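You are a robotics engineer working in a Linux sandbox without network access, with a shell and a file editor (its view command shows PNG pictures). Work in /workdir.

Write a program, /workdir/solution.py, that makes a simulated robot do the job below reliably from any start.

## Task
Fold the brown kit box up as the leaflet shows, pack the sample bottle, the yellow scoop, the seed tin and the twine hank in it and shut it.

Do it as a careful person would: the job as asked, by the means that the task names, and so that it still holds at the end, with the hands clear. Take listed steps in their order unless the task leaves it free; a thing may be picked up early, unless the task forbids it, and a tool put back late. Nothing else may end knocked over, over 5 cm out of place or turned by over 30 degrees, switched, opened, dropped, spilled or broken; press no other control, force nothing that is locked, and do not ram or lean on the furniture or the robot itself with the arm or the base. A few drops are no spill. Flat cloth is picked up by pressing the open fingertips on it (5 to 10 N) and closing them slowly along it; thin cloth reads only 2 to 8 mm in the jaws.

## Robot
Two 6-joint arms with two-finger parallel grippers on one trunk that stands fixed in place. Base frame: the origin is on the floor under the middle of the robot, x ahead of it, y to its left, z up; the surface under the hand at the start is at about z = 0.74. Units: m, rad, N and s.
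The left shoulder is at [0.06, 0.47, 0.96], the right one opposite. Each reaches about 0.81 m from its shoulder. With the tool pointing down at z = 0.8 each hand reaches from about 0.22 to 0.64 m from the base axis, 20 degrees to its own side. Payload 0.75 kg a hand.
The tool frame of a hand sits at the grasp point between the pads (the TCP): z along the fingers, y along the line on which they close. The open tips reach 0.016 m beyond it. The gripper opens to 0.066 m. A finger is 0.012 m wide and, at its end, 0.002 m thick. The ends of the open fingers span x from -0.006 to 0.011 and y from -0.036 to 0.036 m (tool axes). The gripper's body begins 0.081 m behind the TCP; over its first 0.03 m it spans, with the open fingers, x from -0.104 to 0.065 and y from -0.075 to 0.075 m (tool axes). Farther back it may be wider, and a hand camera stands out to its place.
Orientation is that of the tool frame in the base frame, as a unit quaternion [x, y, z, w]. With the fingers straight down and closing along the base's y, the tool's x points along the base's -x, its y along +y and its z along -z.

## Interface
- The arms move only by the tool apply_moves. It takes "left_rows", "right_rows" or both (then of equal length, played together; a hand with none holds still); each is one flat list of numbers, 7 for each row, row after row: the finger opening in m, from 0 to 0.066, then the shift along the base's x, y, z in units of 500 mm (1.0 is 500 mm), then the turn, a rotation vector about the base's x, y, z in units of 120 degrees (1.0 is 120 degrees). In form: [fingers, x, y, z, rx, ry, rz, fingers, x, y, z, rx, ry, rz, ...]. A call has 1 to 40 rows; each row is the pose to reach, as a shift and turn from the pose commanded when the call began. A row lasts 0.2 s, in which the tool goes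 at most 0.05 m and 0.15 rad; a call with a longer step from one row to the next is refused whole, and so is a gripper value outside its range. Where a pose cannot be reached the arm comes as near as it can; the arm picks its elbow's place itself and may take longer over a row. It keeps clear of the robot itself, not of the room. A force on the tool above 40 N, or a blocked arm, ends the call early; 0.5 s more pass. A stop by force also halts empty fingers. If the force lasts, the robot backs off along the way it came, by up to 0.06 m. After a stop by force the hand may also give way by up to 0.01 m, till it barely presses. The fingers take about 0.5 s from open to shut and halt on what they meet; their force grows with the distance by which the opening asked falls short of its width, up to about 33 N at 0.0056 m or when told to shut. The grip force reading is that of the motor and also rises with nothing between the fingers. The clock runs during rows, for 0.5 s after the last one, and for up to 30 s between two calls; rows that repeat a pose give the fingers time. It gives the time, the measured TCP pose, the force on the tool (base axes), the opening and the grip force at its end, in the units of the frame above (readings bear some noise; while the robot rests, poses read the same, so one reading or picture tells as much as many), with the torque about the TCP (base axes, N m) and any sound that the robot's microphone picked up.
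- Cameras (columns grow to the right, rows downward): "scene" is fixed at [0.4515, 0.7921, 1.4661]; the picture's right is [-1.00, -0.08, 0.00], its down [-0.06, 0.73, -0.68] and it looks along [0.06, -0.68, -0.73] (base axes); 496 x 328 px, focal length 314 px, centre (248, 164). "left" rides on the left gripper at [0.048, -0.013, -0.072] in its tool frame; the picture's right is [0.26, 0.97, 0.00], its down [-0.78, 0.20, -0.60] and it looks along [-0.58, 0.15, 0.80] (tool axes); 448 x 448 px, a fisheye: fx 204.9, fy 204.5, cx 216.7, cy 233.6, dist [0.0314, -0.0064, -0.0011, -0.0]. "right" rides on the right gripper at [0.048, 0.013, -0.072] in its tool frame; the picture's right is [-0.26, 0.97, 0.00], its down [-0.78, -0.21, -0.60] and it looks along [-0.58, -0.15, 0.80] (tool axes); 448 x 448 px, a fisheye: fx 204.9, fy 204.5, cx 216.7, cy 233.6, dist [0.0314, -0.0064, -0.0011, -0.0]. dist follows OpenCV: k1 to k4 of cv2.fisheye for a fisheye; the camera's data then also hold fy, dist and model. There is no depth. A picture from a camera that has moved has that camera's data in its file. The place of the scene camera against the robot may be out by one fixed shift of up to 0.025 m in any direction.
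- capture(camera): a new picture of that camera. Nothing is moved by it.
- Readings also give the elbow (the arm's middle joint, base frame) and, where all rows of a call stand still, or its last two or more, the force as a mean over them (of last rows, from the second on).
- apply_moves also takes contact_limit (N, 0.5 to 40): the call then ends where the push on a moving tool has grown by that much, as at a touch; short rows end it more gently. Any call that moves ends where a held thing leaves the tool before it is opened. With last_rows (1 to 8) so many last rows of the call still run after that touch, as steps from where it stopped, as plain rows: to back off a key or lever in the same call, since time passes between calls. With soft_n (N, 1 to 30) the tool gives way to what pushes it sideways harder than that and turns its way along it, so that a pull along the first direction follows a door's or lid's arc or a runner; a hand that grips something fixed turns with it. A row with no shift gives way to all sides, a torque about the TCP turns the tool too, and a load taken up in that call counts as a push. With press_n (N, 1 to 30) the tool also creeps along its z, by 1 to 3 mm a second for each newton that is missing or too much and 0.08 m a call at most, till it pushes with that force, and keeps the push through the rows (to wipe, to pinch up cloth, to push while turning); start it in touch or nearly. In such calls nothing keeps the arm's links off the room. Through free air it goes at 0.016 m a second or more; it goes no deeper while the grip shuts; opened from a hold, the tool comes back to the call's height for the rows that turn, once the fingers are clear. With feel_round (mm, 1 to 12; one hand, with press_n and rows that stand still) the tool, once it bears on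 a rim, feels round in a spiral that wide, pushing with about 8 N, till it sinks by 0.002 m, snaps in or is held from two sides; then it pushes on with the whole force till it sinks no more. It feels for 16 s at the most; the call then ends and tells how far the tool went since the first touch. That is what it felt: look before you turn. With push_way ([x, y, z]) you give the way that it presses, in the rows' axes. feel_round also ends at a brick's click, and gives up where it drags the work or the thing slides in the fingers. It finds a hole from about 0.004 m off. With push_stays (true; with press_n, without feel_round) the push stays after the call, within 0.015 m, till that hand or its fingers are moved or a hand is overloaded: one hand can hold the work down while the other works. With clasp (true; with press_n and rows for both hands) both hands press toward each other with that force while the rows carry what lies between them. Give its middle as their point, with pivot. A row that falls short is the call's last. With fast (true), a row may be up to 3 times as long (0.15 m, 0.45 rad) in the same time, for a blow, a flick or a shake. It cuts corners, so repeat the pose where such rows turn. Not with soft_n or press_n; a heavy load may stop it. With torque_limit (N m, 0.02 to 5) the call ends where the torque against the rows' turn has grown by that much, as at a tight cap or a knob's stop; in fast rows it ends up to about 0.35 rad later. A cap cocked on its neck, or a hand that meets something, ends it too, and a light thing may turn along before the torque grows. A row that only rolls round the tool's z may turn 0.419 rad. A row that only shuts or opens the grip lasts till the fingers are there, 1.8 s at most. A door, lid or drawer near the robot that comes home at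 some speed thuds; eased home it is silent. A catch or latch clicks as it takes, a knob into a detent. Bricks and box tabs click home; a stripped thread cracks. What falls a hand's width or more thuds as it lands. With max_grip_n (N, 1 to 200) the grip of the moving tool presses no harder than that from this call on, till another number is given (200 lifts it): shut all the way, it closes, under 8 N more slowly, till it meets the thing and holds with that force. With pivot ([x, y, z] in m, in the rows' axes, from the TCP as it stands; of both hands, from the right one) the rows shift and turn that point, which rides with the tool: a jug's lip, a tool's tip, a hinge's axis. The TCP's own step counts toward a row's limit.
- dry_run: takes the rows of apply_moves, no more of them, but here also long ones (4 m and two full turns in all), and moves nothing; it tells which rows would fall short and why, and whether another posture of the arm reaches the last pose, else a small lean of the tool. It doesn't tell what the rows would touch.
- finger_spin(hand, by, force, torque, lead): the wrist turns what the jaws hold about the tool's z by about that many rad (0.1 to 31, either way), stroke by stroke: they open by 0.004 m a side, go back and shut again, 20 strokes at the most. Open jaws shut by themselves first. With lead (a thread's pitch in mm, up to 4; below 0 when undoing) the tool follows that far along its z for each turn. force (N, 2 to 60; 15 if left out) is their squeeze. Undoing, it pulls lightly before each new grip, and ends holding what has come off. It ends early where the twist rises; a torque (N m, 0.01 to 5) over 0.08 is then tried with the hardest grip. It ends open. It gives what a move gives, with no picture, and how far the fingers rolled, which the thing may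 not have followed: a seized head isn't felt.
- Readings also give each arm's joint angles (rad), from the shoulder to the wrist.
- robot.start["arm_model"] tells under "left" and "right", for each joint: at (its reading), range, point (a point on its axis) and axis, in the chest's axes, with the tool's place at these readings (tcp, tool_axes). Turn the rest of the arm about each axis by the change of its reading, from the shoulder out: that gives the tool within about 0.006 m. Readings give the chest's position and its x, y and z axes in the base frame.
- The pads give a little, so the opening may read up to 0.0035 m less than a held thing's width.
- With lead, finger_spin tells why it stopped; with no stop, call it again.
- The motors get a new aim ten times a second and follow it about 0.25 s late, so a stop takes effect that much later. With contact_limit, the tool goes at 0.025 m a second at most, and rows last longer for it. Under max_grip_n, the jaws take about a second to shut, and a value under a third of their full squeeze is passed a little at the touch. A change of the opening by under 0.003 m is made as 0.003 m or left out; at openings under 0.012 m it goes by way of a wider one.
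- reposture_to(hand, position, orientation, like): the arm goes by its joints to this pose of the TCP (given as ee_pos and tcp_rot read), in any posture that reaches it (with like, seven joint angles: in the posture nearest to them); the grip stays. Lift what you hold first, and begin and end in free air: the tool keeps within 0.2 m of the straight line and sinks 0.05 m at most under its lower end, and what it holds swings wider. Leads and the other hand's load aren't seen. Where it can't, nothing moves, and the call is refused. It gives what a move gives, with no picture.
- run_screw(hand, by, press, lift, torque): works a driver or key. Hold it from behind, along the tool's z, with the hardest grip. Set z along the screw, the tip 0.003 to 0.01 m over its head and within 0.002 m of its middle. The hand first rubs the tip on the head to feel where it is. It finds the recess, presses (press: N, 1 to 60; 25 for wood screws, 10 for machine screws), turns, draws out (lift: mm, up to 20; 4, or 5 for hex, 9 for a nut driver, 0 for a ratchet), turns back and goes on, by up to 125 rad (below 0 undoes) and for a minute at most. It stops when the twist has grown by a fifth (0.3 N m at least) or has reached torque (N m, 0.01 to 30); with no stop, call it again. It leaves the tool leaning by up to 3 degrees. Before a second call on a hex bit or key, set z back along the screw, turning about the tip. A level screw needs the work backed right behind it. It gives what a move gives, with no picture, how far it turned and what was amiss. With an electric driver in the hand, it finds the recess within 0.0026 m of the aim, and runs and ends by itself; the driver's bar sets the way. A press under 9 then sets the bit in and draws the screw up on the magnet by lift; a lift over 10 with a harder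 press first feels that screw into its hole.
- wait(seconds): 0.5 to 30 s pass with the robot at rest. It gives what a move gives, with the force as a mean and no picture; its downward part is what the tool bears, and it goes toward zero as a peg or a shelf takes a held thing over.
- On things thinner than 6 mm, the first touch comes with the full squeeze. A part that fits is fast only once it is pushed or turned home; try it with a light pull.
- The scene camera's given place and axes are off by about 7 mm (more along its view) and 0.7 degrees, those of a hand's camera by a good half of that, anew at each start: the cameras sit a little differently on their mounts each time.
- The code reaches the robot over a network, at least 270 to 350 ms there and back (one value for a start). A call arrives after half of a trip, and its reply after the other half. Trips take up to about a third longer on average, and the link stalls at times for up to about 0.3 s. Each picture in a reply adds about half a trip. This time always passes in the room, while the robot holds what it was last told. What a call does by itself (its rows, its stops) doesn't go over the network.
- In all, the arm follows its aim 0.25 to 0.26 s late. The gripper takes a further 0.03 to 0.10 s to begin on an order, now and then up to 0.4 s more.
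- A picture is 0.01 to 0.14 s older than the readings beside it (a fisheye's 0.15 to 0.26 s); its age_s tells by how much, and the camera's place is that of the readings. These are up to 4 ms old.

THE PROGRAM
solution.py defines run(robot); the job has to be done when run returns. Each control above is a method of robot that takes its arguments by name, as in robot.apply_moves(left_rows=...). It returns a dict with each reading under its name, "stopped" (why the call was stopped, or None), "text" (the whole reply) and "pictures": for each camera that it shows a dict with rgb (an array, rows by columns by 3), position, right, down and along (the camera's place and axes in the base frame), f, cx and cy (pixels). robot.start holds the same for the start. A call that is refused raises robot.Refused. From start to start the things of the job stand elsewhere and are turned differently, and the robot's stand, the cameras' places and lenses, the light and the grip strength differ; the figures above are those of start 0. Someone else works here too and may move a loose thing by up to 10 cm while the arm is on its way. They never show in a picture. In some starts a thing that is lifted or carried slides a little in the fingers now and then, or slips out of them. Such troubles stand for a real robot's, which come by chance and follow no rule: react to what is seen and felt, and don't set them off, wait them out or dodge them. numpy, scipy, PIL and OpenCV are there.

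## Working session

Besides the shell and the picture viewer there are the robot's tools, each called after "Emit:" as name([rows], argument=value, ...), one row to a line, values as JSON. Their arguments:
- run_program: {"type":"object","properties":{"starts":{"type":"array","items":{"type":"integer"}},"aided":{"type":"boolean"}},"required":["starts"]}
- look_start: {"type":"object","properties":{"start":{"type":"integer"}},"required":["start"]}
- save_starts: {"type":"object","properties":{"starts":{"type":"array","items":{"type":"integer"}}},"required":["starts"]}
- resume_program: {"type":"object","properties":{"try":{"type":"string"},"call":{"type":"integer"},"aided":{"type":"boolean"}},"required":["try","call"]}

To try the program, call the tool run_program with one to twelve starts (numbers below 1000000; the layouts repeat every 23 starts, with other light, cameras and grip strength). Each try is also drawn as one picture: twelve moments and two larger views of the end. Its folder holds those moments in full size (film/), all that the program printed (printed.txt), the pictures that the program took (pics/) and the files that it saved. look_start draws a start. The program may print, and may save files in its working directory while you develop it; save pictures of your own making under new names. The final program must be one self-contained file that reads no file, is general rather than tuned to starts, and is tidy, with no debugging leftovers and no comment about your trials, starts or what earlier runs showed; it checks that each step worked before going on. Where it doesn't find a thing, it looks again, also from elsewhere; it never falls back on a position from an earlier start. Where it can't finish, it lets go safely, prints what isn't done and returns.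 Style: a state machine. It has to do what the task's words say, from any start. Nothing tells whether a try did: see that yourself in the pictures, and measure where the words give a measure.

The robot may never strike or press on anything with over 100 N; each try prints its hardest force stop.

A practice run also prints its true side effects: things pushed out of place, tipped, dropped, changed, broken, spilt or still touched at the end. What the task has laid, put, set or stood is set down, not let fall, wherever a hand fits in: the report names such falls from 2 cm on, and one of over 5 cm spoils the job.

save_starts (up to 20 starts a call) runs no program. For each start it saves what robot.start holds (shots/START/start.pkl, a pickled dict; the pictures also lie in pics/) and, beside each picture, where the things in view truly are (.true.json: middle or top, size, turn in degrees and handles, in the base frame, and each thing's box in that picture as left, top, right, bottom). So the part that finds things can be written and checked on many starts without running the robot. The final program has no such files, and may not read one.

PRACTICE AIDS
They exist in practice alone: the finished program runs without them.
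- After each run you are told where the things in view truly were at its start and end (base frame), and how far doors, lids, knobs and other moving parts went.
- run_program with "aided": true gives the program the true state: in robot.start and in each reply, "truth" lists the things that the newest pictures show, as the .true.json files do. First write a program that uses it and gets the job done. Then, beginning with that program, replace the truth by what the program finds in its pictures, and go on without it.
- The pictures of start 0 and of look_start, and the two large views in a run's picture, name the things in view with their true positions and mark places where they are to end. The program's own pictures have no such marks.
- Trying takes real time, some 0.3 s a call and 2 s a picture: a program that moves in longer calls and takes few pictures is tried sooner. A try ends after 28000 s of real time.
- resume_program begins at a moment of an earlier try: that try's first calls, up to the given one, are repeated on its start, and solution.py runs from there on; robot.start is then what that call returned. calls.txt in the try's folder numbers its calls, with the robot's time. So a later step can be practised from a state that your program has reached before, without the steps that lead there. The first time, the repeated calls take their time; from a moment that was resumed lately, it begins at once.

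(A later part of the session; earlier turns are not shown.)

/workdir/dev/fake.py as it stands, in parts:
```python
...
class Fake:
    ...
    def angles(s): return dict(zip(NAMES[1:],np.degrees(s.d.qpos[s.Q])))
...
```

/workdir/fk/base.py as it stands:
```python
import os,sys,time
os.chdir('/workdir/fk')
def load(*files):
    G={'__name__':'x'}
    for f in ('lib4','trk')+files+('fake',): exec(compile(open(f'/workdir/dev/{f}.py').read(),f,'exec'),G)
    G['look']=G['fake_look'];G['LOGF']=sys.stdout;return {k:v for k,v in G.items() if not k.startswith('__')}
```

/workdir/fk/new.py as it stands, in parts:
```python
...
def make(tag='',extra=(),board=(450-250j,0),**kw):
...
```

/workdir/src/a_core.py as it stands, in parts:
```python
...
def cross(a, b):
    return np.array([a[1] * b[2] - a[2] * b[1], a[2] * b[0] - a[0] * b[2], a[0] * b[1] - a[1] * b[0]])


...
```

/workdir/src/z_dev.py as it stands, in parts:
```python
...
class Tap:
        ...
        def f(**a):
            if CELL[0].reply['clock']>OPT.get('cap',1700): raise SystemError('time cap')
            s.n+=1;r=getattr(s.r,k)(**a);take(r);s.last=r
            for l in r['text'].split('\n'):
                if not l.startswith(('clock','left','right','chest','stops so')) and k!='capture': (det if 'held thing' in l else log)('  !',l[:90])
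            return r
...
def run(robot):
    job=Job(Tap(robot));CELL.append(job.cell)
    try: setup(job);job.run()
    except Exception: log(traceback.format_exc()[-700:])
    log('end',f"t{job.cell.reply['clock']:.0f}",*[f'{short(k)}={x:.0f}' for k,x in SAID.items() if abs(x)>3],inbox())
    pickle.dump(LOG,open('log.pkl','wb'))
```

```bash
cd /workdir && cat dev/fake.py fk/n6.py
```

```text
# local replica of the box and the arms; exec'd after lib4.py and trk.py
import mujoco
from scipy.spatial import ConvexHull
CLEN={'front':205,'top':198,'inner':197,'back':205,'lid':193,'flap':180,'side':126.6,'fear':38.5,'bear':38.5,'wing':113}
def fake_xml(mu,mut):
    f=lambda a:' '.join(f'{x:.6g}' for x in np.ravel(a));mesh=''
    def panel(n):
        nonlocal mesh
        parent,at,o,pts=PANELS[n];at=np.array(at,float);P=np.array(pts,float)-at;pa=np.array(PANELS[parent][1],float) if parent else at
        if n[:4] in('base','fron','top','back','lid','side'):
            g=f'<geom name="{n}" type="box" size="{f(np.r_[np.ptp(P,axis=0)/2,1.5]/1000)}" pos="{f(np.r_[(P.max(0)+P.min(0))/2,0]/1000)}"/>'
        else:
            mesh+=f'<mesh name="{n}" vertex="{f([np.r_[p,z]/1000 for p in P for z in (-1.5,1.5)])}"/>';g=f'<geom name="{n}" type="mesh" mesh="{n}"/>'
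        if n=='base': g+='<geom name="strip" type="box" size=".1 .0285 .0015" pos="0 -.0285 0" contype="0" conaffinity="4" mass="0"/>'
        if n=='inner': g+=''.join(f'<geom name="tab{k}" type="box" size=".017 .003 .0015" pos="{k*.056} -.041 0" contype="4" conaffinity="0" mass="0"/>' for k in (1,-1))
        j=f'<joint name="{n}" axis="{o[1]} {-o[0]} 0" armature="6e-5" damping="0.004" solreffriction="0.004 1" solimpfriction="0.99 0.999 0.001"/>' if parent else '<freejoint name="base"/>'
        return f'<body name="{n}" pos="{f(np.r_[at-pa,0]/1000)}">{j}{g}'+''.join(panel(c) for c in NAMES if PANELS[c][0]==n)+'</body>'
    box=panel('base');arms=act=eq=''
    for k in (1,-1):
        v=[(x,y*k,16) for x in(-.4,9.8) for y in (0,2)]+[(x,2.9*k,-39) for x in(-20,30)]+[(x,25*k,-44) for x in(-8,17)]+[(x,y*k,-70) for x in(-15,25) for y in (8,30)]
        mesh+=f'<mesh name="fin{k}" vertex="{f(np.array(v)/1000)}"/>'
    for h in SH:
        s=SG[h];ax=[(0,0,s),(0,1,0),(0,1,0),(0,0,s),(0,1,0),(0,0,s)];pos=[SH[h],(0,0,0),(.0596,0,.3),(0,0,.3),(0,0,0),(0,0,0)];a=''
        for i in range(6):
            a+=f'<body pos="{f(pos[i])}" gravcomp="1"><inertial pos="0 0 .05" mass=".3" diaginertia=".001 .001 .001"/><joint name="{h}{i}" axis="{f(ax[i])}" armature="{KJ[i]*0.002}" damping="{KJ[i]*0.1}" frictionloss="{FRIC[i]}" solimpfriction="0.99 0.999 0.001"/>'
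            act+=f'<position name="{h}{i}" joint="{h}{i}" kp="{KJ[i]}"/>'
        a+=f'<body name="{h}" pos="0 0 .1997" gravcomp="1"><geom name="{h}body" type="box" size=".03 .076 .02" pos="0 0 -.101" mass=".01" contype="{2+8*(h=='left')}" conaffinity="{1+8*(h!='left')}"/><geom name="{h}cambody" type="box" size=".0845 .028 .022" pos="-.0195 0 -.099" mass=".01" contype="{2+8*(h=='left')}" conaffinity="{1+8*(h!='left')}"/>'
        for k in (1,-1):
            a+=f'<body gravcomp="1"><joint name="{h}f{k}" type="slide" axis="0 {k} 0" armature="1" damping="200" range="0 .033" solreflimit="0.004 1"/><geom name="{h}f{k}" type="mesh" mesh="fin{k}" mass=".05" contype="2" conaffinity="1" priority="1" friction="{mut}"/></body>'
            act+=f'<position name="{h}f{k}" joint="{h}f{k}" kp="6600" forcerange="-33 33"/>'
        eq+=f'<joint joint1="{h}f1" joint2="{h}f-1" solref="0.004 1" solimp="0.99 0.999 0.001"/>';arms+=a+'</body>'*7
    return f'''<mujoco><compiler angle="radian"/><option timestep="0.002" integrator="implicitfast" cone="elliptic" impratio="80" iterations="30" tolerance="1e-7"/>
<default><geom density="170" friction="{mu}" solref="0.004 1" solimp="0.98 0.995 0.001"/></default><asset>{mesh}</asset>
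<worldbody><geom name="table" type="plane" size="2 2 .1" pos="0 0 .74"/>{box}{arms}</worldbody><equality>{eq}</equality><actuator>{act}</actuator></mujoco>'''
class Fake:
    def __init__(s,c=(0.44,0.35),yaw=156,sets={},mu=0.6,mut=0.75,M=1.3,grip=30,hands={},seed=0,film=0,k={},click=False,shown=1.15):
        s.m=m=mujoco.MjModel.from_xml_string(fake_xml(mu,mut));s.d=d=mujoco.MjData(m);s.rng=np.random.default_rng(seed);s.gs=grip;s.own={};s.shown=shown;s.top=0;s.cap=200;s.film=film;s.frames=[];s.next=0
        s.J=np.array([m.joint(n).id for n in NAMES[1:]]);s.Q=m.jnt_qposadr[s.J];s.V=m.jnt_dofadr[s.J];s.M0=np.array([CLEN[n.rstrip('LR')]*M/1000*k.get(n,1) for n in NAMES[1:]])
        s.rest=np.array([sets.get(n,sets.get(n.rstrip('LR'),0.)) for n in NAMES[1:]],float);d.qpos[s.Q]=np.radians(s.rest+[sets.get(n.rstrip('LR')+'+',0) for n in NAMES[1:]]);m.dof_frictionloss[s.V]=0.07*s.M0
        d.qpos[:7]=[c[0],c[1],0.7415,math.cos(rad(yaw/2)),0,0,math.sin(rad(yaw/2))];s.A={};s.hard=0;s.stops=0;s.clicked=False;s.peak=s.rest.copy()
        for h in SH:
            p,R=hands.get(h,(np.array([0.38,0.25*-SG[h],0.95]),DOWN));q=ik(h,p,R);i=m.joint(h+'0');a=m.actuator(h+'0').id
            s.A[h]=dict(q=slice(i.qposadr[0],i.qposadr[0]+6),f=i.qposadr[0]+6,a=a,qc=q-sag(h,q),g=0.066);A=s.A[h];A['cmd']=fk(h,A['qc'])
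            d.qpos[A['q']]=q;d.qpos[A['f']:A['f']+2]=0.033
        goal=s.rest.copy();k=IDX['front']-1
        if click:
            s.clicked=True
            for n in('front','top','inner'): d.qpos[s.Q[IDX[n]-1]]=math.pi/2
        elif goal[k]:
            d.qpos[s.Q[k]]=0
            for f in np.linspace(0,1,25): s.rest=goal.copy();s.rest[k]*=f;s.run(0.02)
        s.run(0.4);s.start=s.reply()
    def creases(s):
        th=np.degrees(s.d.qpos[s.Q]);s.peak=np.maximum(s.peak,th);s.rest=np.minimum(np.maximum(s.rest,np.minimum(0.58*th-6.5,th-11.2)),np.where(th<0,np.maximum(0.58*th+6.5,th+11.2),th+13))
        span=np.where(th>s.rest,np.maximum((s.rest+6.5)/0.58-s.rest,11.2),np.maximum(((abs(s.rest)+6.5)/0.58-abs(s.rest))*np.where(s.rest<0,1,0.6),13))
        s.m.jnt_stiffness[s.J]=s.M0/np.radians(span);s.m.qpos_spring[s.Q]=np.radians(s.rest)
        if s.clicked:
            for n in('front','top','inner'): s.m.jnt_stiffness[s.J[IDX[n]-1]]=4;s.m.qpos_spring[s.Q[IDX[n]-1]]=math.pi/2
        else:
            t=s.tab()
            if max(abs(th[IDX[n]-1]-90) for n in('front','top','inner'))<6: s.clicked=True
    def tab(s):
        b,i=s.d.body('base'),s.d.body('inner');return b.xmat.reshape(3,3)[:,1:].T@(i.xpos+i.xmat.reshape(3,3)@[0,-.042,0]-b.xpos)*1000+[0,1.5]
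    def wrench(s,h):
        A=s.A[h];q=s.d.qpos[A['q']];w=np.linalg.solve(jac(h,q).T,-s.shown*SHOWN*A.get('z',0)-bias(q));w[3:]*=0.1
        return A.get('ext',0)+w
    def true(s,h):
        d=s.d;w=np.zeros(6);f=np.zeros(6);own=s.own.setdefault(h,[g for g in range(s.m.ngeom) if s.m.geom(g).name.startswith(h)]);p=d.body(h).xpos
        on=np.isin(d.contact.geom,own)
        for i in np.flatnonzero(on[:,0]!=on[:,1]):
            c=d.contact[i];mujoco.mj_contactForce(s.m,d,i,f);F=c.frame.reshape(3,3).T@f[:3]*(1 if on[i,1] else -1);w+=np.r_[F,np.cross(c.pos-p,F)]
        return w
    def run(s,T,to={},watch=False):
        n=max(1,round(T/0.02));d=s.d;Fs=[];st={h:s.A[h]['qc']+sag(h,s.A[h]['qc']) for h in SH};en={h:to[h]+sag(h,to[h]) if h in to else st[h] for h in SH}
        for i in range(1,n+1):
            for h,A in s.A.items():
                d.ctrl[A['a']:A['a']+6]=st[h]+(en[h]-st[h])*i/n;d.ctrl[A['a']+6:A['a']+8]=A['g']/2
                F=min(s.gs,A.get('cap',200));s.m.actuator_forcerange[A['a']+6:A['a']+8]=[-F,33]
            v0=d.qvel.copy();q0=d.qpos.copy();fr=np.zeros(s.m.nv)
            for k in (0,1): s.creases();mujoco.mj_step(s.m,d,5);e=slice(d.ne,d.ne+d.nf);fr[d.efc_id[e]]+=d.efc_force[e]/2
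            if i>n-5:
                for h,A in s.A.items():
                    V=slice(A['q'].start-1,A['q'].stop-1);q=(d.qpos[A['q']]+q0[A['q']])/2
                    t=KJ*(d.ctrl[A['a']:A['a']+6]-q-0.1*(d.qpos[A['q']]-q0[A['q']])/0.02)+fr[V];A['sum']=t+A['sum']*(i>n-4) if 'sum' in A else t
                    if i==n: A['ext']=np.linalg.solve(jac(h,q).T,-A['sum']/min(n,5))
            for h,A in s.A.items(): q=d.qpos[A['q']].copy();A['z']=np.clip(A.get('z',0)+(q-A.get('q0',q))/2e-4,-1,1);A['q0']=q
            if s.film and d.time>=s.next: s.next=d.time+s.film;s.snap()
        for h in to: s.A[h]['qc']=to[h]
        F=max(np.linalg.norm(s.wrench(h)[:3]) for h in to) if watch else 0;s.top=max(s.top,F);return F>39
    def angles(s): return dict(zip(NAMES[1:],np.degrees(s.d.qpos[s.Q])))
    def reply(s,stop=None):
        d=s.d;r=dict(clock=round(d.time,1),stopped=stop,text='stopped '+stop if stop else 'clock')
        for h,A in s.A.items():
            q=d.qpos[A['q']].copy();p,R=fk(h,q);w=s.wrench(h)
            r.update({h+'_ee_pos':p,h+'_joint angles':np.insert(q,2,0),h+'_contact_force':w[:3],h+'_moment':w[3:]+np.cross(0.1997*R[:,2],w[:3]),h+'_gripper_width':round(float(d.qpos[A['f']]*2),4),h+'_grasp_force':round(float(max(0,-d.actuator_force[A['a']+6])),1)})
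        R=d.body('base').xmat.reshape(3,3)
        r['truth']=[dict(name='brown kit box',centre=list(d.qpos[:3]),yaw=math.degrees(math.atan2(R[1,0],R[0,0])),tilt=round(math.degrees(math.acos(min(1,R[2,2])))))]+[dict(name=TRUTH[n],now=round(float(a),1)) for n,a in s.angles().items()]
        r['pictures']={c:None for c in('left','right','scene')};return r
    def capture(s,camera): s.run(0.2);return s.reply()
    def wait(s,seconds): s.run(seconds);return s.reply()
    def reposture_to(s,hand,position,orientation,like=None):
        R=Rot.from_quat(orientation).as_matrix();q=ik(hand,position,R);s.run(1.5,{hand:q});s.A[hand]['cmd']=(np.array(position),R);s.run(0.5);return s.reply()
    def apply_moves(s,left_rows=None,right_rows=None,max_grip_n=None,**k):
        rows={h:np.reshape(x,(-1,7)) for h,x in (('left',left_rows),('right',right_rows)) if x is not None};base={h:s.A[h]['cmd'] for h in rows};stop=None
        for i in range(len(next(iter(rows.values())))):
            to={}
            for h,x in rows.items():
                A=s.A[h];A['cmd']=(base[h][0]+x[i,1:4]*0.5,mat(x[i,4:]*rad(120))@base[h][1]);q=ik(h,*A['cmd'],A['qc']);to[h]=A['qc'] if q is None else q
                if max_grip_n: A['cap']=max_grip_n
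                dg=x[i,0]-A['g']
                if abs(dg)>=0.0015: A['g']+=np.sign(dg)*max(abs(dg),0.003)
            hit=s.run(0.2,to,True)
            if getattr(s,'trace',0): s.trace(s)
            if hit:
                stop=f'in row {i+1}: the force on the tool passed its limit';s.stops+=1;print('   STOP',s.contacts(),[s.wrench(h)[:3].round() for h in rows],s.d.qpos[s.A['left']['q']].round(2))
                for h in rows: A=s.A[h];q=s.d.qpos[A['q']].copy();A['qc']=q-sag(h,q);A['cmd']=fk(h,A['qc'])
                break
        s.run(0.5);return s.reply(stop)
    def contacts(s,least=0.8):
        out={};f=np.zeros(6)
        for i,c in enumerate(s.d.contact):
            mujoco.mj_contactForce(s.m,s.d,i,f);k='-'.join(s.m.geom(g).name.replace('left','L').replace('right','R') for g in c.geom);out[k]=out.get(k,0)+f[0]
        return ' '.join(f'{k}:{v:.0f}' for k,v in out.items() if v>least and 'table' not in k)
    def snap(s,tag=''):
        b=s.d.body('base');s.frames.append((tag or f'{s.d.time:.1f}',s.d.geom_xpos.copy(),s.d.geom_xmat.copy(),b.xpos.copy(),b.xmat.copy()))
    def sheet(s,views,W=6,S=260,frames=None,name='v/f.png'):
        m=s.m;shapes={}
        for g in range(1,m.ngeom):
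            if m.geom(g).name.endswith('body'): continue
            if m.geom_type[g]==6: V=np.array([(x,y,z) for x in(-1,1) for y in(-1,1) for z in(-1,1)])*m.geom_size[g]
            else: k=m.geom_dataid[g];V=m.mesh_vert[m.mesh_vertadr[k]:m.mesh_vertadr[k]+m.mesh_vertnum[k]].astype(float)
            shapes[g]=(V,ConvexHull(V))
        ims=[];yy,xx=np.mgrid[:S,:S]
        for tag,P,Rm,c,Rb in (frames or s.frames):
            for at,az,el,span in views:
                Rb=Rb.reshape(3,3);y=math.atan2(Rb[1,0],Rb[0,0]);o=np.r_[c[:2],.74]+Rz(y)@np.array(at)/1000;e=Rz(y+rad(az))@[math.cos(rad(el)),0,math.sin(rad(el))];r=unit(np.cross(UP,e));C=np.array([r,-np.cross(e,r),e])
                im=np.full((S,S,3),235,np.uint8);Z=np.full((S,S),-1e9);ID=np.zeros((S,S),np.int32)
                for g,(V,H) in shapes.items():
                    R=C@Rm[g].reshape(3,3);X=(V@R.T+C@(P[g]-o))*1000*S/span+[S/2,S/2,0];n=m.geom(g).name
                    col=np.array((90,90,90) if n[:4] in('left','righ') else {'fear':(60,190,60),'bear':(60,190,60),'top':(40,40,230),'inne':(230,140,60),'wing':(200,60,200),'flap':(40,200,220)}.get(n[:4],(90,140,190)))
                    for t,eqn in zip(H.simplices,H.equations):
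                        N=R@eqn[:3]
                        if N[2]<0.004: continue
                        mk=np.zeros((S,S),np.uint8);cv2.fillConvexPoly(mk,np.round(X[t,:2]*16).astype(np.int32),1,8,4);z=np.clip(X[t[0],2]-(N[0]*(xx-X[t[0],0])+N[1]*(yy-X[t[0],1]))/N[2],X[t,2].min(),X[t,2].max());ok=(mk>0)&(z>Z)
                        if el==0 and n[:4] in('side',) and az in(0,180): continue
                        Z[ok]=z[ok];im[ok]=col*(0.62+0.38*abs(N@[0.35,-0.6,0.72]));ID[ok]=g
                im[(ID!=np.roll(ID,1,0))|(ID!=np.roll(ID,1,1))]//=2;cv2.putText(im,str(tag),(2,12),0,0.45,(0,0,0),1);im[-1]=0;im[:,-1]=0;ims.append(im)
        while len(ims)%W: ims.append(ims[0]*0)
        cv2.imwrite('/workdir/'+name,np.vstack([np.hstack(ims[i:i+W]) for i in range(0,len(ims),W)]))
def fake_look(B,h,tag='',aid=True):
    B.cap(h,str(tag));T=B.trk;b=B.T['brown kit box'];T.x[:3]=b['centre'][0]*1000,b['centre'][1]*1000,740;T.x[5]=b['yaw']
    for n,w in TRUTH.items(): T.x[6+IDX[n]]=B.T[w]['now']
    return 200,0.9
# folds from flat till kept, under random conditions; prints sets after each fold_up, stops, time
import sys,io,contextlib;sys.path.insert(0,'/workdir/fk')
from new import *
from multiprocessing import Pool
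BEFORE={'inner':dict(side=84,fear=86),'front':dict(side=84,fear=86,inner=48,top=5),'flap':dict(side=88,fear=88,bear=85,wing=88,front=90,top=90,inner=90)}
PLACE={'right side':[((.48,.25),72),((.48,.30),115)],'right wing':[((.60,.22),72),((.58,.36),115)],'inner':[((.442,.343),155)],'front':[((.442,.343),155)],'flap':[((.38,.205),-16)]}
def world(seed,place,sets,P,click=False,**kw):
    r=np.random.default_rng(seed);c,yaw=place
    W=dict(M=r.uniform(1.1,1.7),mut=r.uniform(.6,.75),mu=r.uniform(.55,.7),k=dict(top=r.uniform(.96,1.1)),shown=r.uniform(.9,1.15));W.update(kw)
    G=make(f'p{os.getpid()}',c=c,yaw=yaw,sets=sets,click=click,**W);F=G['FOLDS']
    for n in F: F[n]=F[n]._replace(**{k:v for k,v in P.items() if k in F[n]._fields and n==P.get('name',n)})
    G.get('PP',{}).update(P)
    job=G['Job'](G['Tap'](G['fake']));cell=job.cell;G['CELL'].append(cell);cell.look(cell.left);L=cell.left
    L.unsure=False;L.command=G['fake'].A['left']['cmd'][0]*1000,G['fake'].A['left']['cmd'][1]
    q=L.inverse(np.array([470,400,760.]),G['DOWNWARD']);e=np.radians(r.normal(size=6)*[0,.2,.3,1.2,1,.7])*P.get('err',1)
    L.correct(e,L.forward(q)[0]-L.forward(q+e)[0]+r.normal(size=3)*[1,1,1.5]*P.get('err',1),np.eye(3))
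    cell.bring=lambda *a:0;cell.board=G['Place'](450-250j,0,750)
    return G,job,cell
def tips(G,cell):
    f=G['fake'];b=f.d.body('left');R=b.xmat.reshape(3,3);B=f.d.body('base');g=f.d.qpos[f.A['left']['f']];Rb=B.xmat.reshape(3,3)
    return ' '.join(','.join(f'{x:.1f}' for x in Rb.T@(b.xpos+R@[.0047,k*g,.016]-B.xpos)*1000+[0,0,1.5]) for k in(-1,1))+' F'+','.join(f'{x:.0f}' for x in Rb.T@f.true('left')[:3])
def one(a):
    P,name,seed=a;out=[]
    with contextlib.redirect_stdout(io.StringIO()):
        G,job,cell=world(seed,PLACE[name][seed%len(PLACE[name])],BEFORE.get(name,{}),P,name=='flap')
        G['WATCH']={'right side':['sideR'],'right wing':['wingR'],'flap':['flap']}.get(name,['front','top','inner'])
        if P.get('trace'): G['fake'].trace=lambda f:G['job'].cell.robot.n in P['trace'] and G['det']('      ',G['OPT']['more'](),tips(G,cell));G['job']=job
        for k in range(3):
            try:
                if name in BEFORE: cell.hold_down(G['BY_RIDGE' if name=='flap' else 'BY_FLAP'])
                p=G['Pinch'](cell,name)
                if P.get('first'):
                    p.hover(p.fold.far);p.land(p.fold.far);ok=p.bite();p.lift();p.lower();cell.look(cell.left);out.append(f"{p.angle:.0f}"+'?'*(not ok));break
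                p.fold_up()
            except G['Trouble'] as t: 
                out.append('X')
                if P.get('first'): break
                job.recover(t)
            a=G['bend'](cell.box,name);out.append(f"{a:.0f}"+(f"(T{cell.box['top']:.0f})" if name in('inner','front') else ''))
            if a>=G['FOLDS'][name].keep: break
    if P.get('show'): print(open('det.txt').read())
    return '>'.join(out)+'!'*G['fake'].stops,G['fake'].top,G['fake'].d.time
def study(sets,name,seeds=range(6)):
    with Pool(2) as pool:
        for P in sets:
            r=pool.map(one,[(P,name,s) for s in seeds],1)
            print(name,' '.join(x[0] for x in r),f'F{np.mean([x[1] for x in r]):.0f} t{np.mean([x[2] for x in r]):.0f}',P,flush=True)
if __name__=='__main__': exec(sys.argv[1])
```

```bash
cd /workdir && ls runs | tail -40; ls start0/pics; cat runs/069_start1/out.txt | tail -40
```

```text
057_start0
058_start0
059_start0
060_start0
061_start0
062_start0
063_start0
064_start0
065_start0
066_start1
066_start17
066_start3
066_start9
067_start0
067_start13
067_start17
067_start2
067_start3
067_start9
068_start0
068_start11
068_start13
068_start17
068_start3
068_start7
069_start0
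069_start1
069_start10
069_start17
069_start19
069_start2
069_start3
069_start4
069_start5
069_start6
069_start7
069_start8
070_start0
071_start10
071_start3
000_left.json
000_left.png
000_right.json
000_right.png
000_scene.json
000_scene.png
  ! stopped in row 8 (left hand): the arm was blocked (hand on the other arm); the commanded p
turn_ear right back ear c644 t1248+14 TROUBLE stopped in row 8 (left hand): the arm was blocked (h
RECOVER stopped in row 8 (left hand): the arm was blocked 
survey  c650 t1265+5 
  ! stopped in row 7 (left hand): the arm was blocked (hand on the other arm); the commanded p
turn_ear right back ear c654 t1270+14 TROUBLE stopped in row 7 (left hand): the arm was blocked (h
RECOVER stopped in row 7 (left hand): the arm was blocked 
survey  c660 t1286+5 
  ! stopped in row 8 (left hand): the arm was blocked (hand on the other arm); the commanded p
turn_ear right back ear c664 t1292+14 TROUBLE stopped in row 8 (left hand): the arm was blocked (h
RECOVER stopped in row 8 (left hand): the arm was blocked 
survey  c670 t1308+6 
  ! stopped in row 8 (left hand): the arm was blocked (hand on the other arm); the commanded p
turn_ear right back ear c674 t1314+13 TROUBLE stopped in row 8 (left hand): the arm was blocked (h
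RECOVER stopped in row 8 (left hand): the arm was blocked 
survey  c680 t1330+5 
  ! stopped in row 7 (left hand): the arm was blocked (hand on the other arm); the commanded p
turn_ear right back ear c684 t1335+14 TROUBLE stopped in row 7 (left hand): the arm was blocked (h
RECOVER stopped in row 7 (left hand): the arm was blocked 
survey  c690 t1352+6 
  ! stopped in row 8 (left hand): the arm was blocked (hand on the other arm); the commanded p
turn_ear right back ear c694 t1357+14 TROUBLE stopped in row 8 (left hand): the arm was blocked (h
RECOVER stopped in row 8 (left hand): the arm was blocked 
survey  c700 t1374+5 
  ! stopped in row 7 (left hand): the arm was blocked (hand on the other arm); the commanded p
turn_ear right back ear c704 t1378+14 TROUBLE stopped in row 7 (left hand): the arm was blocked (h
RECOVER stopped in row 7 (left hand): the arm was blocked 
survey  c710 t1395+6 
              ~~~~~~~~~^^^^^
  File "solution.py", line 2276, in _v
    v=_view(s,arm);v.rec=dict(cam=arm.name,pic=v.lens,last={k:x for k,x in s.reply.items() if k not in('pictures','truth','text')},truth=s.robot.last.get('truth'),tag=who(),mount=s.mounts[arm],n=s.robot.n);LOG.append(v.rec);return v
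  File "solution.py", line 873, in view
    view = View(arm, self.robot.capture(camera=arm.name)['pictures'][arm.name])
                     ~~~~~~~~~~~~~~~~~~^^^^^^^^^^^^^^^^^
  File "solution.py", line 2267, in f
    if CELL[0].reply['clock']>OPT.get('cap',1700): raise SystemError('time cap')
                                                   ^^^^^^^^^^^^^^^^^^^^^^^^^^^^^
SystemError: time cap

end t1400 F=89 T=80 I=99 rs=89 rfe=90 ls=89 lfe=90 lbe=-6 rbe=11 ttle:-194,352,19,73 coop:-160,453,19,72  tin:-116,318,19,73 hank:-83,425,19,73
```

```bash
cd /workdir && for r in runs/067_* runs/069_start{0,1,2,4,5,6,7,8}; do echo "== $r"; grep -E "^(fold_up (inner|front)|roll|press_ridge|  ! heard)" $r/out.txt | head -9 | cut -c1-150; done
```

```text
== runs/067_start0
== runs/067_start13
fold_up inner psi66 r416 c247 t505+52 T=26(+22) I=3(-25) 
fold_up inner psi66 r418 c275 t557+24 T=29(+28) 
fold_up inner psi67 r417 c288 t580+24 T=40(+16) 
fold_up front psi78 r388 c302 t604+35 F=34(+34) 
roll  c319 t639+5 TROUBLE the box does not show where it should
roll  c336 t681+29 F=95(-4) T=59(+10) B=3 ls=79 lfe=118(-30) I=14(-8) rfe=118(-31) TROUBLE None
roll  c356 t718+33 F=95(-5) T=54(-11) B=3 ls=78 lfe=117(-30) I=20(+16) rfe=117(-31) TROUBLE None
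roll  c376 t758+31 F=93(-8) T=53(-15) lfe=114(-24) I=28(+23) rfe=111(-24) TROUBLE None
roll  c396 t796+48 F=90 T=75(-22) rs=88(-5) ls=88(-7) lfe=90 I=104(-5) rfe=90 
== runs/067_start17
== runs/067_start2
fold_up inner psi67 r426 c246 t506+48 T=9(-12) I=34(+8) 
fold_up inner psi68 r430 c271 t554+22 I=44(+12) 
fold_up front psi75 r412 c283 t576+48 F=46 ls=82 
  ! heard: click, click
roll  c305 t625+59 F=89(-7) T=81(-26) I=98(+16) rs=89 ls=89 lfe=90 rfe=103(-19) 
== runs/067_start3
== runs/067_start9
fold_up inner psi67 r422 c212 t473+63 T=27(+16) I=6(-22) 
fold_up inner psi67 r423 c243 t536+24 T=46 
fold_up front psi72 r407 c255 t560+35 F=30 
fold_up front psi74 r410 c271 t594+24 F=46 T=43 
roll  c282 t618+26 F=94 T=65 I=13 B=3 rfe=128(-40) ls=81(-6) lfe=122(-34) TROUBLE None
roll  c302 t652+29 F=94 T=66(+16) I=13(-21) rfe=126(-38) ls=81(-10) lfe=122(-32) TROUBLE None
roll  c322 t688+29 F=94 T=65 I=13(-8) rfe=127(-39) ls=81(-14) lfe=122(-32) TROUBLE None
roll  c342 t725+29 F=94 T=66 I=13 rfe=127(-40) lfe=122(-32) TROUBLE None
roll  c362 t762+29 F=94 T=64(+12) I=13(-14) rfe=130(-42) ls=80(-13) lfe=122(-34) TROUBLE None
== runs/069_start0
fold_up inner psi68 r433 c165 t343+24 
fold_up inner psi68 r432 c179 t367+24 
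fold_up inner psi69 r432 c194 t392+24 
fold_up inner psi69 r432 c209 t416+24 
fold_up inner psi69 r432 c224 t440+25 
fold_up inner psi69 r429 c239 t465+34 
fold_up inner psi69 r432 c260 t500+26 
fold_up inner psi69 r429 c276 t526+38 
fold_up inner psi70 r426 c300 t564+83 
== runs/069_start1
fold_up inner psi68 r433 c194 t381+25 
fold_up inner psi68 r436 c208 t406+27 
fold_up inner psi68 r433 c224 t433+26 
fold_up inner psi69 r436 c239 t459+28 
fold_up inner psi69 r436 c255 t486+27 
fold_up inner psi69 r438 c271 t513+27 
fold_up inner psi69 r437 c287 t540+27 
fold_up inner psi69 r437 c303 t568+26 
fold_up inner psi69 r438 c318 t593+28 
== runs/069_start2
fold_up inner psi68 r426 c171 t362+80 
fold_up inner psi69 r429 c220 t443+88 
fold_up inner psi69 r429 c273 t531+86 
fold_up inner psi69 r428 c326 t617+85 
fold_up inner psi69 r428 c379 t702+86 
fold_up inner psi69 r428 c432 t788+88 
fold_up inner psi69 r428 c485 t876+86 
fold_up inner psi69 r428 c538 t962+86 
fold_up inner psi70 r426 c591 t1048+86 
== runs/069_start4
fold_up inner psi68 r428 c194 t412+27 
fold_up inner psi68 r428 c209 t439+27 
fold_up inner psi68 r427 c225 t466+28 
fold_up inner psi68 r426 c241 t494+28 
fold_up inner psi68 r426 c257 t522+28 
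fold_up inner psi68 r426 c273 t550+27 
fold_up inner psi69 r426 c288 t577+28 
fold_up inner psi69 r424 c304 t605+28 
fold_up inner psi69 r424 c320 t634+26 
== runs/069_start5
fold_up inner psi70 r431 c138 t304+83 
fold_up inner psi70 r431 c189 t387+85 
fold_up inner psi70 r431 c242 t472+86 
fold_up inner psi70 r431 c295 t558+86 
fold_up inner psi70 r431 c348 t644+85 
fold_up inner psi70 r432 c401 t730+85 
fold_up inner psi70 r430 c454 t815+85 
fold_up inner psi70 r429 c507 t900+89 
fold_up inner psi71 r432 c560 t988+85 
== runs/069_start6
fold_up inner psi69 r424 c185 t380+87 
fold_up inner psi70 r428 c237 t468+86 
fold_up inner psi70 r428 c290 t554+86 
fold_up inner psi70 r427 c343 t640+85 
fold_up inner psi70 r429 c396 t725+85 
fold_up inner psi70 r427 c449 t810+87 
fold_up inner psi71 r428 c502 t897+87 
fold_up inner psi71 r430 c555 t983+87 
fold_up inner psi71 r427 c608 t1070+86 
== runs/069_start7
fold_up inner psi68 r428 c264 t533+78 
fold_up inner psi68 r430 c314 t612+82 
fold_up inner psi68 r432 c367 t694+82 
fold_up inner psi68 r430 c420 t777+82 
fold_up inner psi68 r430 c473 t859+82 
fold_up inner psi68 r431 c526 t942+82 
fold_up inner psi69 r425 c579 t1024+82 
fold_up inner psi69 r429 c632 t1106+82 
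fold_up inner psi69 r429 c685 t1188+82 
== runs/069_start8
fold_up inner psi69 r430 c171 t370+82 
fold_up inner psi69 r427 c223 t451+84 
fold_up inner psi69 r428 c276 t535+83 
fold_up inner psi69 r427 c329 t618+83 
fold_up inner psi69 r426 c382 t701+83 
fold_up inner psi70 r426 c435 t784+84 
fold_up inner psi70 r428 c488 t868+84 
fold_up inner psi70 r425 c541 t951+83 
fold_up inner psi70 r424 c594 t1034+82 
```

```bash
cd /workdir; cd fk && time python n9.py "study([dict(side=80,TI=ti) for ti in ((34,41),(34,30),(25,45),(42,40),(34,52))],range(8))" 2>&1 | tail
```

```text
0 [0]34/41:F47T34I62 [1]34/41:F48T34I60 [2]34/41:F48T34I67 [3]34/41:F46T36I67!! [4]34/41:F47T33I53 [5]34/41:F47T34I60 [6]34/41:F48T34I66 [7]34/41:F48T34I65 F37 t43 {'side': 80, 'TI': (34, 41)}
1 [0]34/30:ok!! [1]34/30:F47T35I58!! [2]34/30:F48T34I66 [3]34/30:F48T34I68 [4]34/30:F47T33I53 [5]34/30:F46T36I57!! [6]34/30:F46T36I57!! [7]34/30:F47T34I55 F37 t48 {'side': 80, 'TI': (34, 30)}
0 [0]25/45:F46T25I57 [1]25/45:F47T25I58 [2]25/45:F47T25I67 [3]25/45:F46T25I62 [4]25/45:F47T25I55 [5]25/45:F47T25I59 [6]25/45:F47T25I58 [7]25/45:F47T25I59 F34 t42 {'side': 80, 'TI': (25, 45)}
2 [0]42/40:ok!! [1]42/40:F47T42I57!! [2]42/40:F48T43I61 [3]42/40:XF91T44I61!! [4]42/40:F48T42I60 [5]42/40:ok!! [6]42/40:F46T42I52!! [7]42/40:F48T42I58 F44 t46 {'side': 80, 'TI': (42, 40)}
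0 [0]34/52:F47T34I63 [1]34/52:F47T34I58 [2]34/52:F47T34I68 [3]34/52:F46T35I67!! [4]34/52:F47T33I53 [5]34/52:F47T34I63 [6]34/52:F47T34I64 [7]34/52:F48T34I67 F37 t43 {'side': 80, 'TI': (34, 52)}
real	1m3.810s
user	2m2.118s
sys	0m0.455s
```

```bash
cd /workdir/fk && python n9.py "one((dict(side=80,TI=(34,41),show=1,film=0.6,t=(17,37)),1))" 2>&1 | cut -c1-230 | tail -32
```

```text
 # world 442,343,155 t0 F=46 T=34 I=41 rs=82 rfe=85 ls=81 lfe=84 
   c2 rise l 7,142,194 35,83,193 e0 F2/-1 g66.0/66/0 f46 t34 i41 s82 f85 
   c4 hold_down r -204,596,194 -176,536,194 e0 F3/-1 g66.0/66/0 f46 t34 i41 s82 f85 
   c6 hold_down r -16,247,45 14,247,45 e2 F4/3 g30.0/30/0 f46 t34 i41 s82 f85 
 # hold_down 442,343,155 t0 
   c8 hold_down r -16,247,6 14,247,6 e1 F31/25 g30.0/30/0 f47 t34 i41 s82 f85 
hold_down  c1 t1+11 
   c9 sweep l -0,-40,100 0,-106,100 e0 F12/2 g66.0/66/0 f47 t34 i41 s82 f85 
 # sweep 442,343,155 t0 flap-Rf1:10 flap-Rf-1:11
   c11 sweep l 0,-40,24 0,-106,24 e0 F6/5 g66.0/66/0 f47 t34 i41 s82 f85 
   c12 sweep l -0,-3,36 -0,-69,36 e1 F17/-5 g66.0/66/0 f86 t34 i41 s82 f89 front-Lf1:6 
   c13 trim l -0,-3,36 -0,-69,36 e1 F16/-5 g66.0/66/0 f86 t34 i41 s82 f89 front-Lf1:6 
   c14 sweep l -1,-37,97 -2,-70,41 e3 F11/5 g66.0/66/0 f84 t34 i41 s82 f89 front-Lf1:7 
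   c15 trim l -1,-37,97 -2,-70,41 e3 F11/5 g66.0/66/0 f84 t34 i41 s82 f89 front-Lf1:7 
   c16 sweep l -1,-51,70 -2,-70,37 e2 F10/6 g38.3/38/1 f86 t34 i41 s82 f90 front-Lf1:7 
   c17 sweep l 1,-30,44 1,-66,33 e3 F17/1 g38.1/39/0 f91 t45 i57 s82 f97 front-Lf1:2 inner-fearR:4 inner-fearL:7 inner-Lf-1:5 
   c18 trim l 1,-30,44 1,-67,33 e3 F16/-1 g38.0/39/0 f90 t46 i57 s82 f96 inner-fearR:4 inner-fearL:2 inner-Lf-1:4 
   c19 sweep l 0,-39,29 1,-69,28 e3 F12/8 g30.1/29/4 f87 t48 i87 s84 f89 front-Lf1:3 top-fearR:19 top-fearL:19 inner-fearR:22 inner-fearL:22 inner-Lf-1:12 
   c20 trim l 0,-39,28 0,-69,28 e2 F11/8 g30.3/29/4 f87 t49 i86 s84 f89 front-fearR:1 front-fearL:1 front-Lf1:3 top-fearR:14 top-fearL:14 inner-fearR:17 inner-fearL:17 inner-Lf-1:11 
   c21 sweep l -0,-52,22 0,-69,23 e5 F15/14 g17.0/0/30 f88 t50 i113 s85 f89 front-fearR:2 front-fearL:2 front-Lf1:27 top-fearR:74 top-fearL:74 inner-fearR:63 inner-fearL:63 inner-Lf-1:26 
   c22 squeeze_home l -1,-39,2.8 -0,-69,3.7 e1 F12/11 g30.1/27/10 f87 t50 i95 s87 f89 base-Lf-1:16 front-Lf1:9 inner-Lf-1:9 
   c23 squeeze_home l -1,-40,2.8 -0,-69,4.3 e9 F20/10 g28.5/0/30 f89 t42 i104 s86 f90 base-Lf-1:30 front-Lf1:24 inner-Lf-1:22 
   c24 roll l -0,-31,22 0,-81,25 e1 F12/-8 g50.4/50/1 f64 t34 i60 s86 f89 top-Lf1:2 
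   c25 roll l -0,-19,110 -0,-85,110 e0 F8/-8 g66.0/66/0 f48 t34 i60 s86 f89 
 # roll 442,343,155 t0 I=60 rs=86 rfe=89 ls=86 lfe=89 flap-Rf1:11 flap-Rf-1:10
roll  c8 t12+29 I=60 rs=86 rfe=89 ls=86 lfe=89 
```

View /workdir/v/f.png

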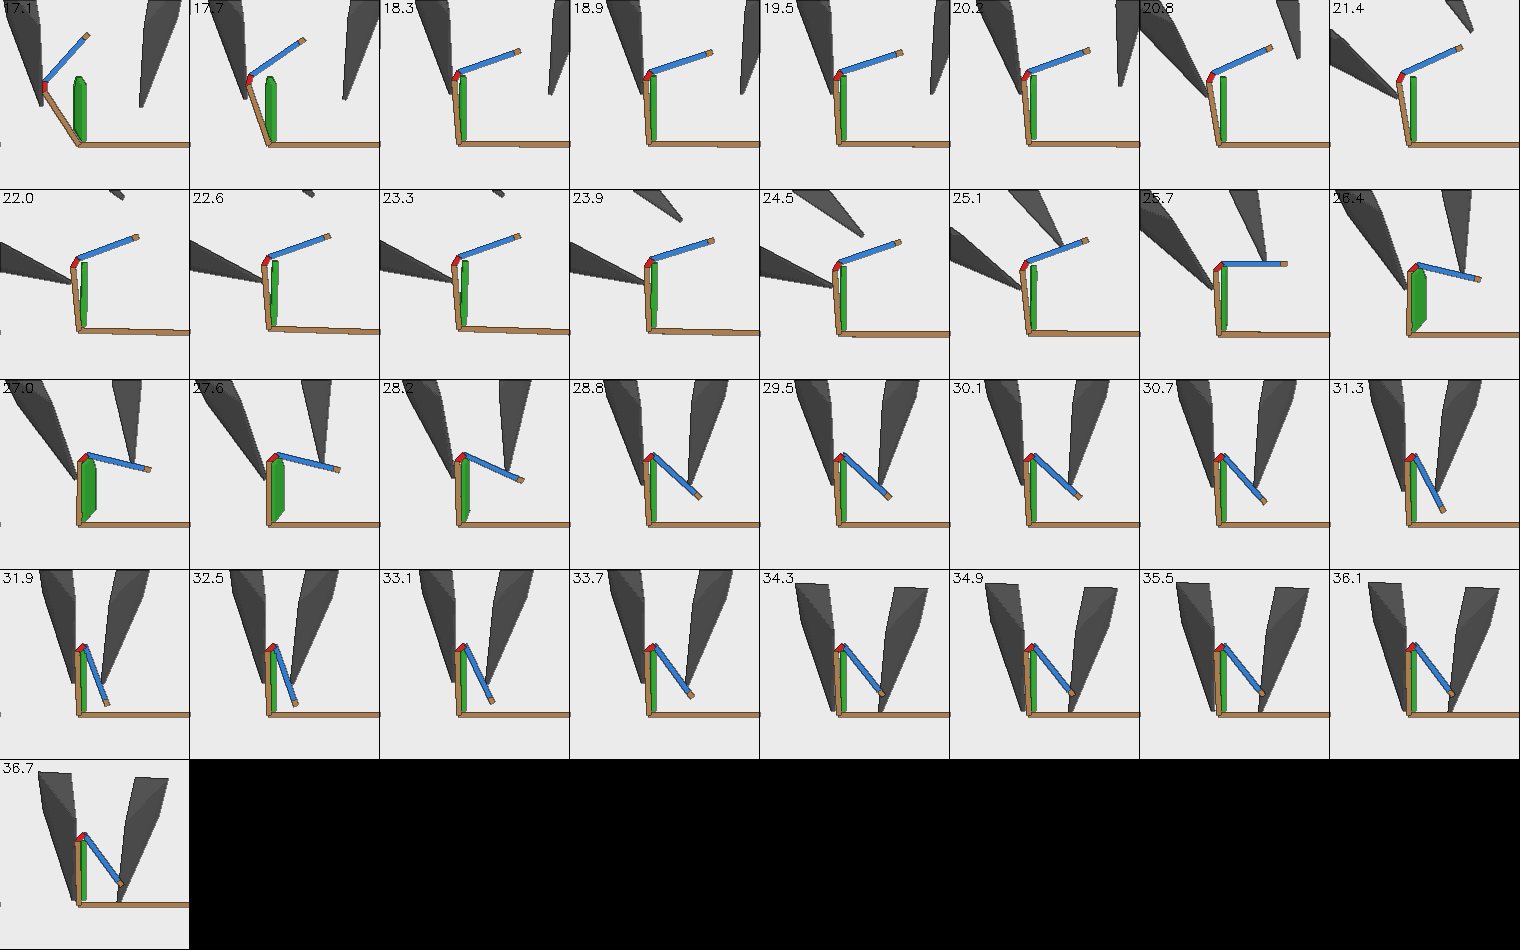

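```bash
cd /workdir && for r in runs/069_start{0,1,2,4,5,6,7,8}; do grep -E "^(press_flat)" $r/out.txt | cut -c1-110 | sed "s|^|${r:9} |"; done; grep -n -A14 -m2 "press_flat l" runs/069_start5/det.txt | cut -c1-150 | head -40
```

```text
start0 press_flat left side psi118 r397 c30 t65+27 ls=79(+4) 
start0 press_flat left side psi120 r408 c44 t92+30 ls=85 lfe=-8 lbe=-8 
start0 press_flat right side psi92 r461 c109 t217+28 rs=80 
start0 press_flat right side psi93 r461 c123 t246+30 rs=86 rfe=-10 rbe=-10 
start1 press_flat left side psi121 r390 c43 t88+31 ls=84 lfe=-5 lbe=-6 
start1 press_flat right side psi92 r439 c153 t286+29 rs=84 rfe=-8 rbe=-8 
start2 press_flat left side psi126 r394 c34 t72+28 ls=82 lfe=-3 lbe=-3 
start2 press_flat right side psi92 r457 c108 t215+30 rs=86 rbe=-12 rfe=-12 
start2 press_flat left side psi88 r467 c130 t260+29 ls=85 lfe=-7 lbe=-7 
start4 press_flat left side psi121 r391 c62 t126+29 ls=82(-40) lfe=-3(+10) lbe=-3(-12) 
start4 press_flat right side psi97 r445 c137 t282+28 rs=80 lfe=0 
start4 press_flat right side psi100 r452 c151 t310+34 rs=85 rfe=-8 rbe=-8 
start5 press_flat left side psi86 r390 c54 t109+29 ls=84 lfe=-8 lbe=-8 
start5 press_flat right side psi134 r378 c97 t199+31 rs=83 rfe=-4 rbe=-4 
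start6 press_flat left side psi122 r398 c51 t97+30 ls=83 lfe=-5 lbe=-5 
start6 press_flat right side psi96 r438 c129 t251+29 rs=82 
start6 press_flat right side psi97 r445 c143 t280+34 
start7 press_flat left side psi108 r439 c64 t125+29 ls=78 
start7 press_flat left side psi108 r439 c78 t154+30 ls=83 
start7 press_flat right side psi98 r444 c185 t351+28 rs=80 
start7 press_flat right side psi99 r456 c199 t379+32 rs=84 rfe=-5 rbe=-6 
start7 press_flat left side psi85 r479 c222 t428+30 
start8 press_flat left side psi118 r398 c64 t128+27 ls=79 
start8 press_flat left side psi119 r422 c78 t155+32 
start8 press_flat right side psi92 r440 c134 t277+29 rs=83 rfe=-5 rbe=-5 
62:   c60 press_flat l -49,0,2 -101,-0,23 e2 F28/23 g56.2/58/0
63:   c61 press_flat l -52,-2,1 -76,-1,26 e6 F22/18 g34.1/35/0
64-   c62 press_flat l -50,1,1 -74,1,26 e6 F13/13 g34.1/35/0
65-   c63 press_flat l -31,-0,7 -67,-0,17 e6 F13/11 g37.2/37/4
66-   c64 press_flat l -28,-1,5 -65,-1,15 e7 F28/26 g38.5/37/6
67-  ! stopped in row 4 (left hand): the force on the tool passed its limit at 40 N (the readings
68-   c65 press_flat l -27,-1,4 -67,-1,15 e0 F5/5 g40.8/41/1
69-   c66 press_flat l -42,2,2 -68,1,28 e8 F14/8 g36.7/37/0
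70-   c67 lower l -50,3,11 -115,2,7 e2 F8/-8 g65.8/66/0
71-   c68 leave l -13,6,136 -79,5,136 e7 F8/-8 g65.8/66/0
72- #15 leave  365,201,-114 d-11,-4,0 t0 ls=84 lfe=-8 lbe=-8 1.6s
73-press_flat left side psi86 r390 c54 t109+29 ls=84 lfe=-8 lbe=-8 
74-   c70 carry l -52,3,136 -117,5,136 e7 F10/-10 g65.8/66/0
75-   c72 carry l -88,23,63 -124,23,61 e2 F6/4 g35.9/36/0
76- #16 carry  364,201,-114 d-12,-4,0 t0 0.2s
77-   c74 carry l -102,25,21 -103,25,21 e1 F6/5 g1.8/0/26
```

```bash
cd /workdir && sed -n 1,75p src/b_model.py | grep -n -A32 "^Panel\|^THICK" | head -70; grep -n "PANELS" dev/trk.py | head -3; sed -n 1,22p dev/trk.py | cut -c1-260; cat fk/n7.py
```

```text
3:PANELS={'base':(None,(0,0),(1,0),both([(101.5,-66.5),(101.5,66.5)])),
16:        PANELS[_name+_n]=(_parent,(_s*_at[0],_at[1]),(_s*_out[0],_out[1]),[(_s*x,y) for x,y in _pts][::_s])
17:NAMES=list(PANELS);IDX={n:i for i,n in enumerate(NAMES)};UP=np.array([0,0,1.]);HALF=1.5
# ---------------------------------------------------------------- the box: panels in mm, drawn flat
def both(pts): return pts+[(-x,y) for x,y in pts[::-1]]
PANELS={'base':(None,(0,0),(1,0),both([(101.5,-66.5),(101.5,66.5)])),
 'front':('base',(0,-66.5),(0,-1),both([(102.5,-109.5),(102.5,-66.5)])),
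 'top':('front',(0,-109.5),(0,-1),both([(98.6,-116.5),(99,-109.5)])),
 'inner':('top',(0,-116.5),(0,-1),both([(96.5,-156),(98.6,-116.5)])),
 'back':('base',(0,66.5),(0,1),both([(102.5,66.5),(102.5,109.7)])),
 'lid':('back',(0,109.7),(0,1),both([(96.6,109.7),(96.6,232.5)])),
 'flap':('lid',(0,232.5),(0,1),both([(90,232.5),(79.5,267.5)]))}
for _s,_n in ((1,'R'),(-1,'L')):
    for _name,_parent,_at,_out,_pts in (
        ('side','base',(101.5,0),(1,0),[(101.5,-63.3),(145,-63.3),(145,63.3),(101.5,63.3)]),
        ('fear','side'+_n,(123,-63.3),(0,-1),[(104.5,-117),(133,-117),(143,-98),(143,-63.3),(104.5,-63.3)]),
        ('bear','side'+_n,(123,63.3),(0,1),[(104.5,63.3),(143,63.3),(143,95),(133,112),(104.5,112)]),
        ('wing','lid',(96.6,170),(1,0),[(96.6,113),(103,116),(115,128),(130,155),(130,214),(96.6,226.5)])):
        PANELS[_name+_n]=(_parent,(_s*_at[0],_at[1]),(_s*_out[0],_out[1]),[(_s*x,y) for x,y in _pts][::_s])
NAMES=list(PANELS);IDX={n:i for i,n in enumerate(NAMES)};UP=np.array([0,0,1.]);HALF=1.5
def panel_frames(ang):
    out={'base':(np.eye(3),np.zeros(3))}
    for n in NAMES[1:]:
        parent,at,o,_=PANELS[n];R0,t0=out[parent];at=np.array([at[0],at[1],HALF]);R=mat(np.array([o[1],-o[0],0.])*rad(ang[IDX[n]]))
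        out[n]=(R0@R,t0+R0@(at-R@at))
import sys;sys.path.insert(0,'/workdir/fk')
from new import *
G=make('i',c=(0.47,0.3),yaw=0);globals().update({k:v for k,v in G.items() if k[0]!='_'})
job=Job(Tap(fake));c=job.cell;CELL.append(c);L=c.left
L.reposture(Aim(np.array([470,340.0,800]),about_z(-0.3)@DOWNWARD))
def step(d,rows=1,hold=2):
    p,R=L.command;d=np.array(d,float);c.send({L:[(p+d*(k+1)/rows,R,30) for k in range(rows)]+[(p+d,R,30)]*hold},{})
    q=L.read_joints();print(f"{L.command[0][2]-756:.0f}",((L.inverse(*L.command,q)-q)*1000)[[1,2,4]].round(),L.force[[0,2]].round(),fake.true('left')[[0,2]].round())
step((0,0,-10))
print();step((0,0,752-L.command[0][2]),4)
for d in (-4,-4,-4,0,8,8,8,-8,-8,8): step((0,0,d))
```

```bash
cd /workdir/fk && cat > t1.py <<'E'
from new import *
import math
for mu in (.5,.7):
  G=make('i',c=(0.47,0.3),yaw=0,sets=dict(sideR=75),mu=mu,M=1.3);f=G['fake'];j=f.m.joint('sideR');v=j.dofadr[0]
  out=[]
  for goal in np.arange(80,200,0.5):
    for k in range(2):
        th=f.angles()['sideR'];P=max(0,(goal-th)*1.5);b=f.d.body('sideR');R=b.xmat.reshape(3,3)
        p=b.xpos+R@[.041,0,0];F=R[:,2]*P;f.d.xfrc_applied[b.id]=np.r_[F,np.cross(p-b.xipos,F)];f.d.xfrc_applied[f.m.body('base').id,:3]=[-F[0],0,-5];f.m.dof_damping[v]=0.2;f.run(0.02)
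    a=f.angles()
    if goal%4==0 and goal>125: out.append(f"{a['sideR']:.0f}/{a['fearR']:.0f}/{P:.0f}")
  print(mu,*out)
E
python t1.py
```

```text
0.5 125/0/4 129/-0/5 131/-2/7 134/-3/9 136/-4/12 138/-6/15 140/-8/18 141/-9/22 143/-11/26 144/-14/30 147/-17/32 150/-24/34 164/-90/19 166/-90/21 167/-90/25 169/-91/29 171/-90/31 174/-91/33
0.7 125/0/4 129/-0/5 131/-2/7 134/-3/9 136/-4/12 138/-6/15 140/-8/18 141/-9/22 143/-11/26 144/-14/30 147/-17/32 149/-23/34 157/-55/31 166/-90/21 168/-90/24 169/-90/29 172/-90/30 173/-89/34
```

```bash
cd /workdir; cd fk && time python n9.py "study([dict(side=89,TI=ti) for ti in ((34,41),(34,17),(46,0),(25,25),(10,42),(0,46))],range(8))" 2>&1 | tail
```

```text
0 [0]34/41:F45T37I58!! [1]34/41:F47T34I61!! [2]34/41:F45T35I58!! [3]34/41:F45T37I60!! [4]34/41:F46T34I58!! [5]34/41:F45T37I60!! [6]34/41:F46T35I60!! [7]34/41:F46T35I59 F42 t53 {'side': 89, 'TI': (34, 41)}
3 [0]34/17:rok [1]34/17:F47T47I40 [2]34/17:rok [3]34/17:F45T38I60!! [4]34/17:F47T46I34 [5]34/17:F45T36I63!! [6]34/17:rok [7]34/17:F47T47I39 F37 t49 {'side': 89, 'TI': (34, 17)}
4 [0]46/0:rok [1]46/0:F47T47I40 [2]46/0:rok [3]46/0:rok [4]46/0:F47T46I34 [5]46/0:F47T49I47 [6]46/0:rok [7]46/0:F47T47I40 F34 t47 {'side': 89, 'TI': (46, 0)}
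2 [0]25/25:rok [1]25/25:F46T36I59!! [2]25/25:rok [3]25/25:F46T35I70!! [4]25/25:F47T46I35 [5]25/25:F45T27I70!! [6]25/25:F46T46I40 [7]25/25:F47T43I41 F38 t49 {'side': 89, 'TI': (25, 25)}
0 [0]10/42:F46T26I69!! [1]10/42:F47T22I75!! [2]10/42:F46T32I72 [3]10/42:F46T29I78!! [4]10/42:F46T20I74!! [5]10/42:F46T27I77!! [6]10/42:F46T25I72!! [7]10/42:F47T20I76!! F44 t54 {'side': 89, 'TI': (10, 42)}
0 [0]0/46:XF49T6I86!! [1]0/46:F47T5I77 [2]0/46:F46T28I76 [3]0/46:F45T0I69 [4]0/46:F47T10I76 [5]0/46:XF46T7I89!! [6]0/46:XF50T7I89!! [7]0/46:F46T19I78!! F40 t39 {'side': 89, 'TI': (0, 46)}
real	1m24.461s
user	2m38.901s
sys	0m0.446s
```

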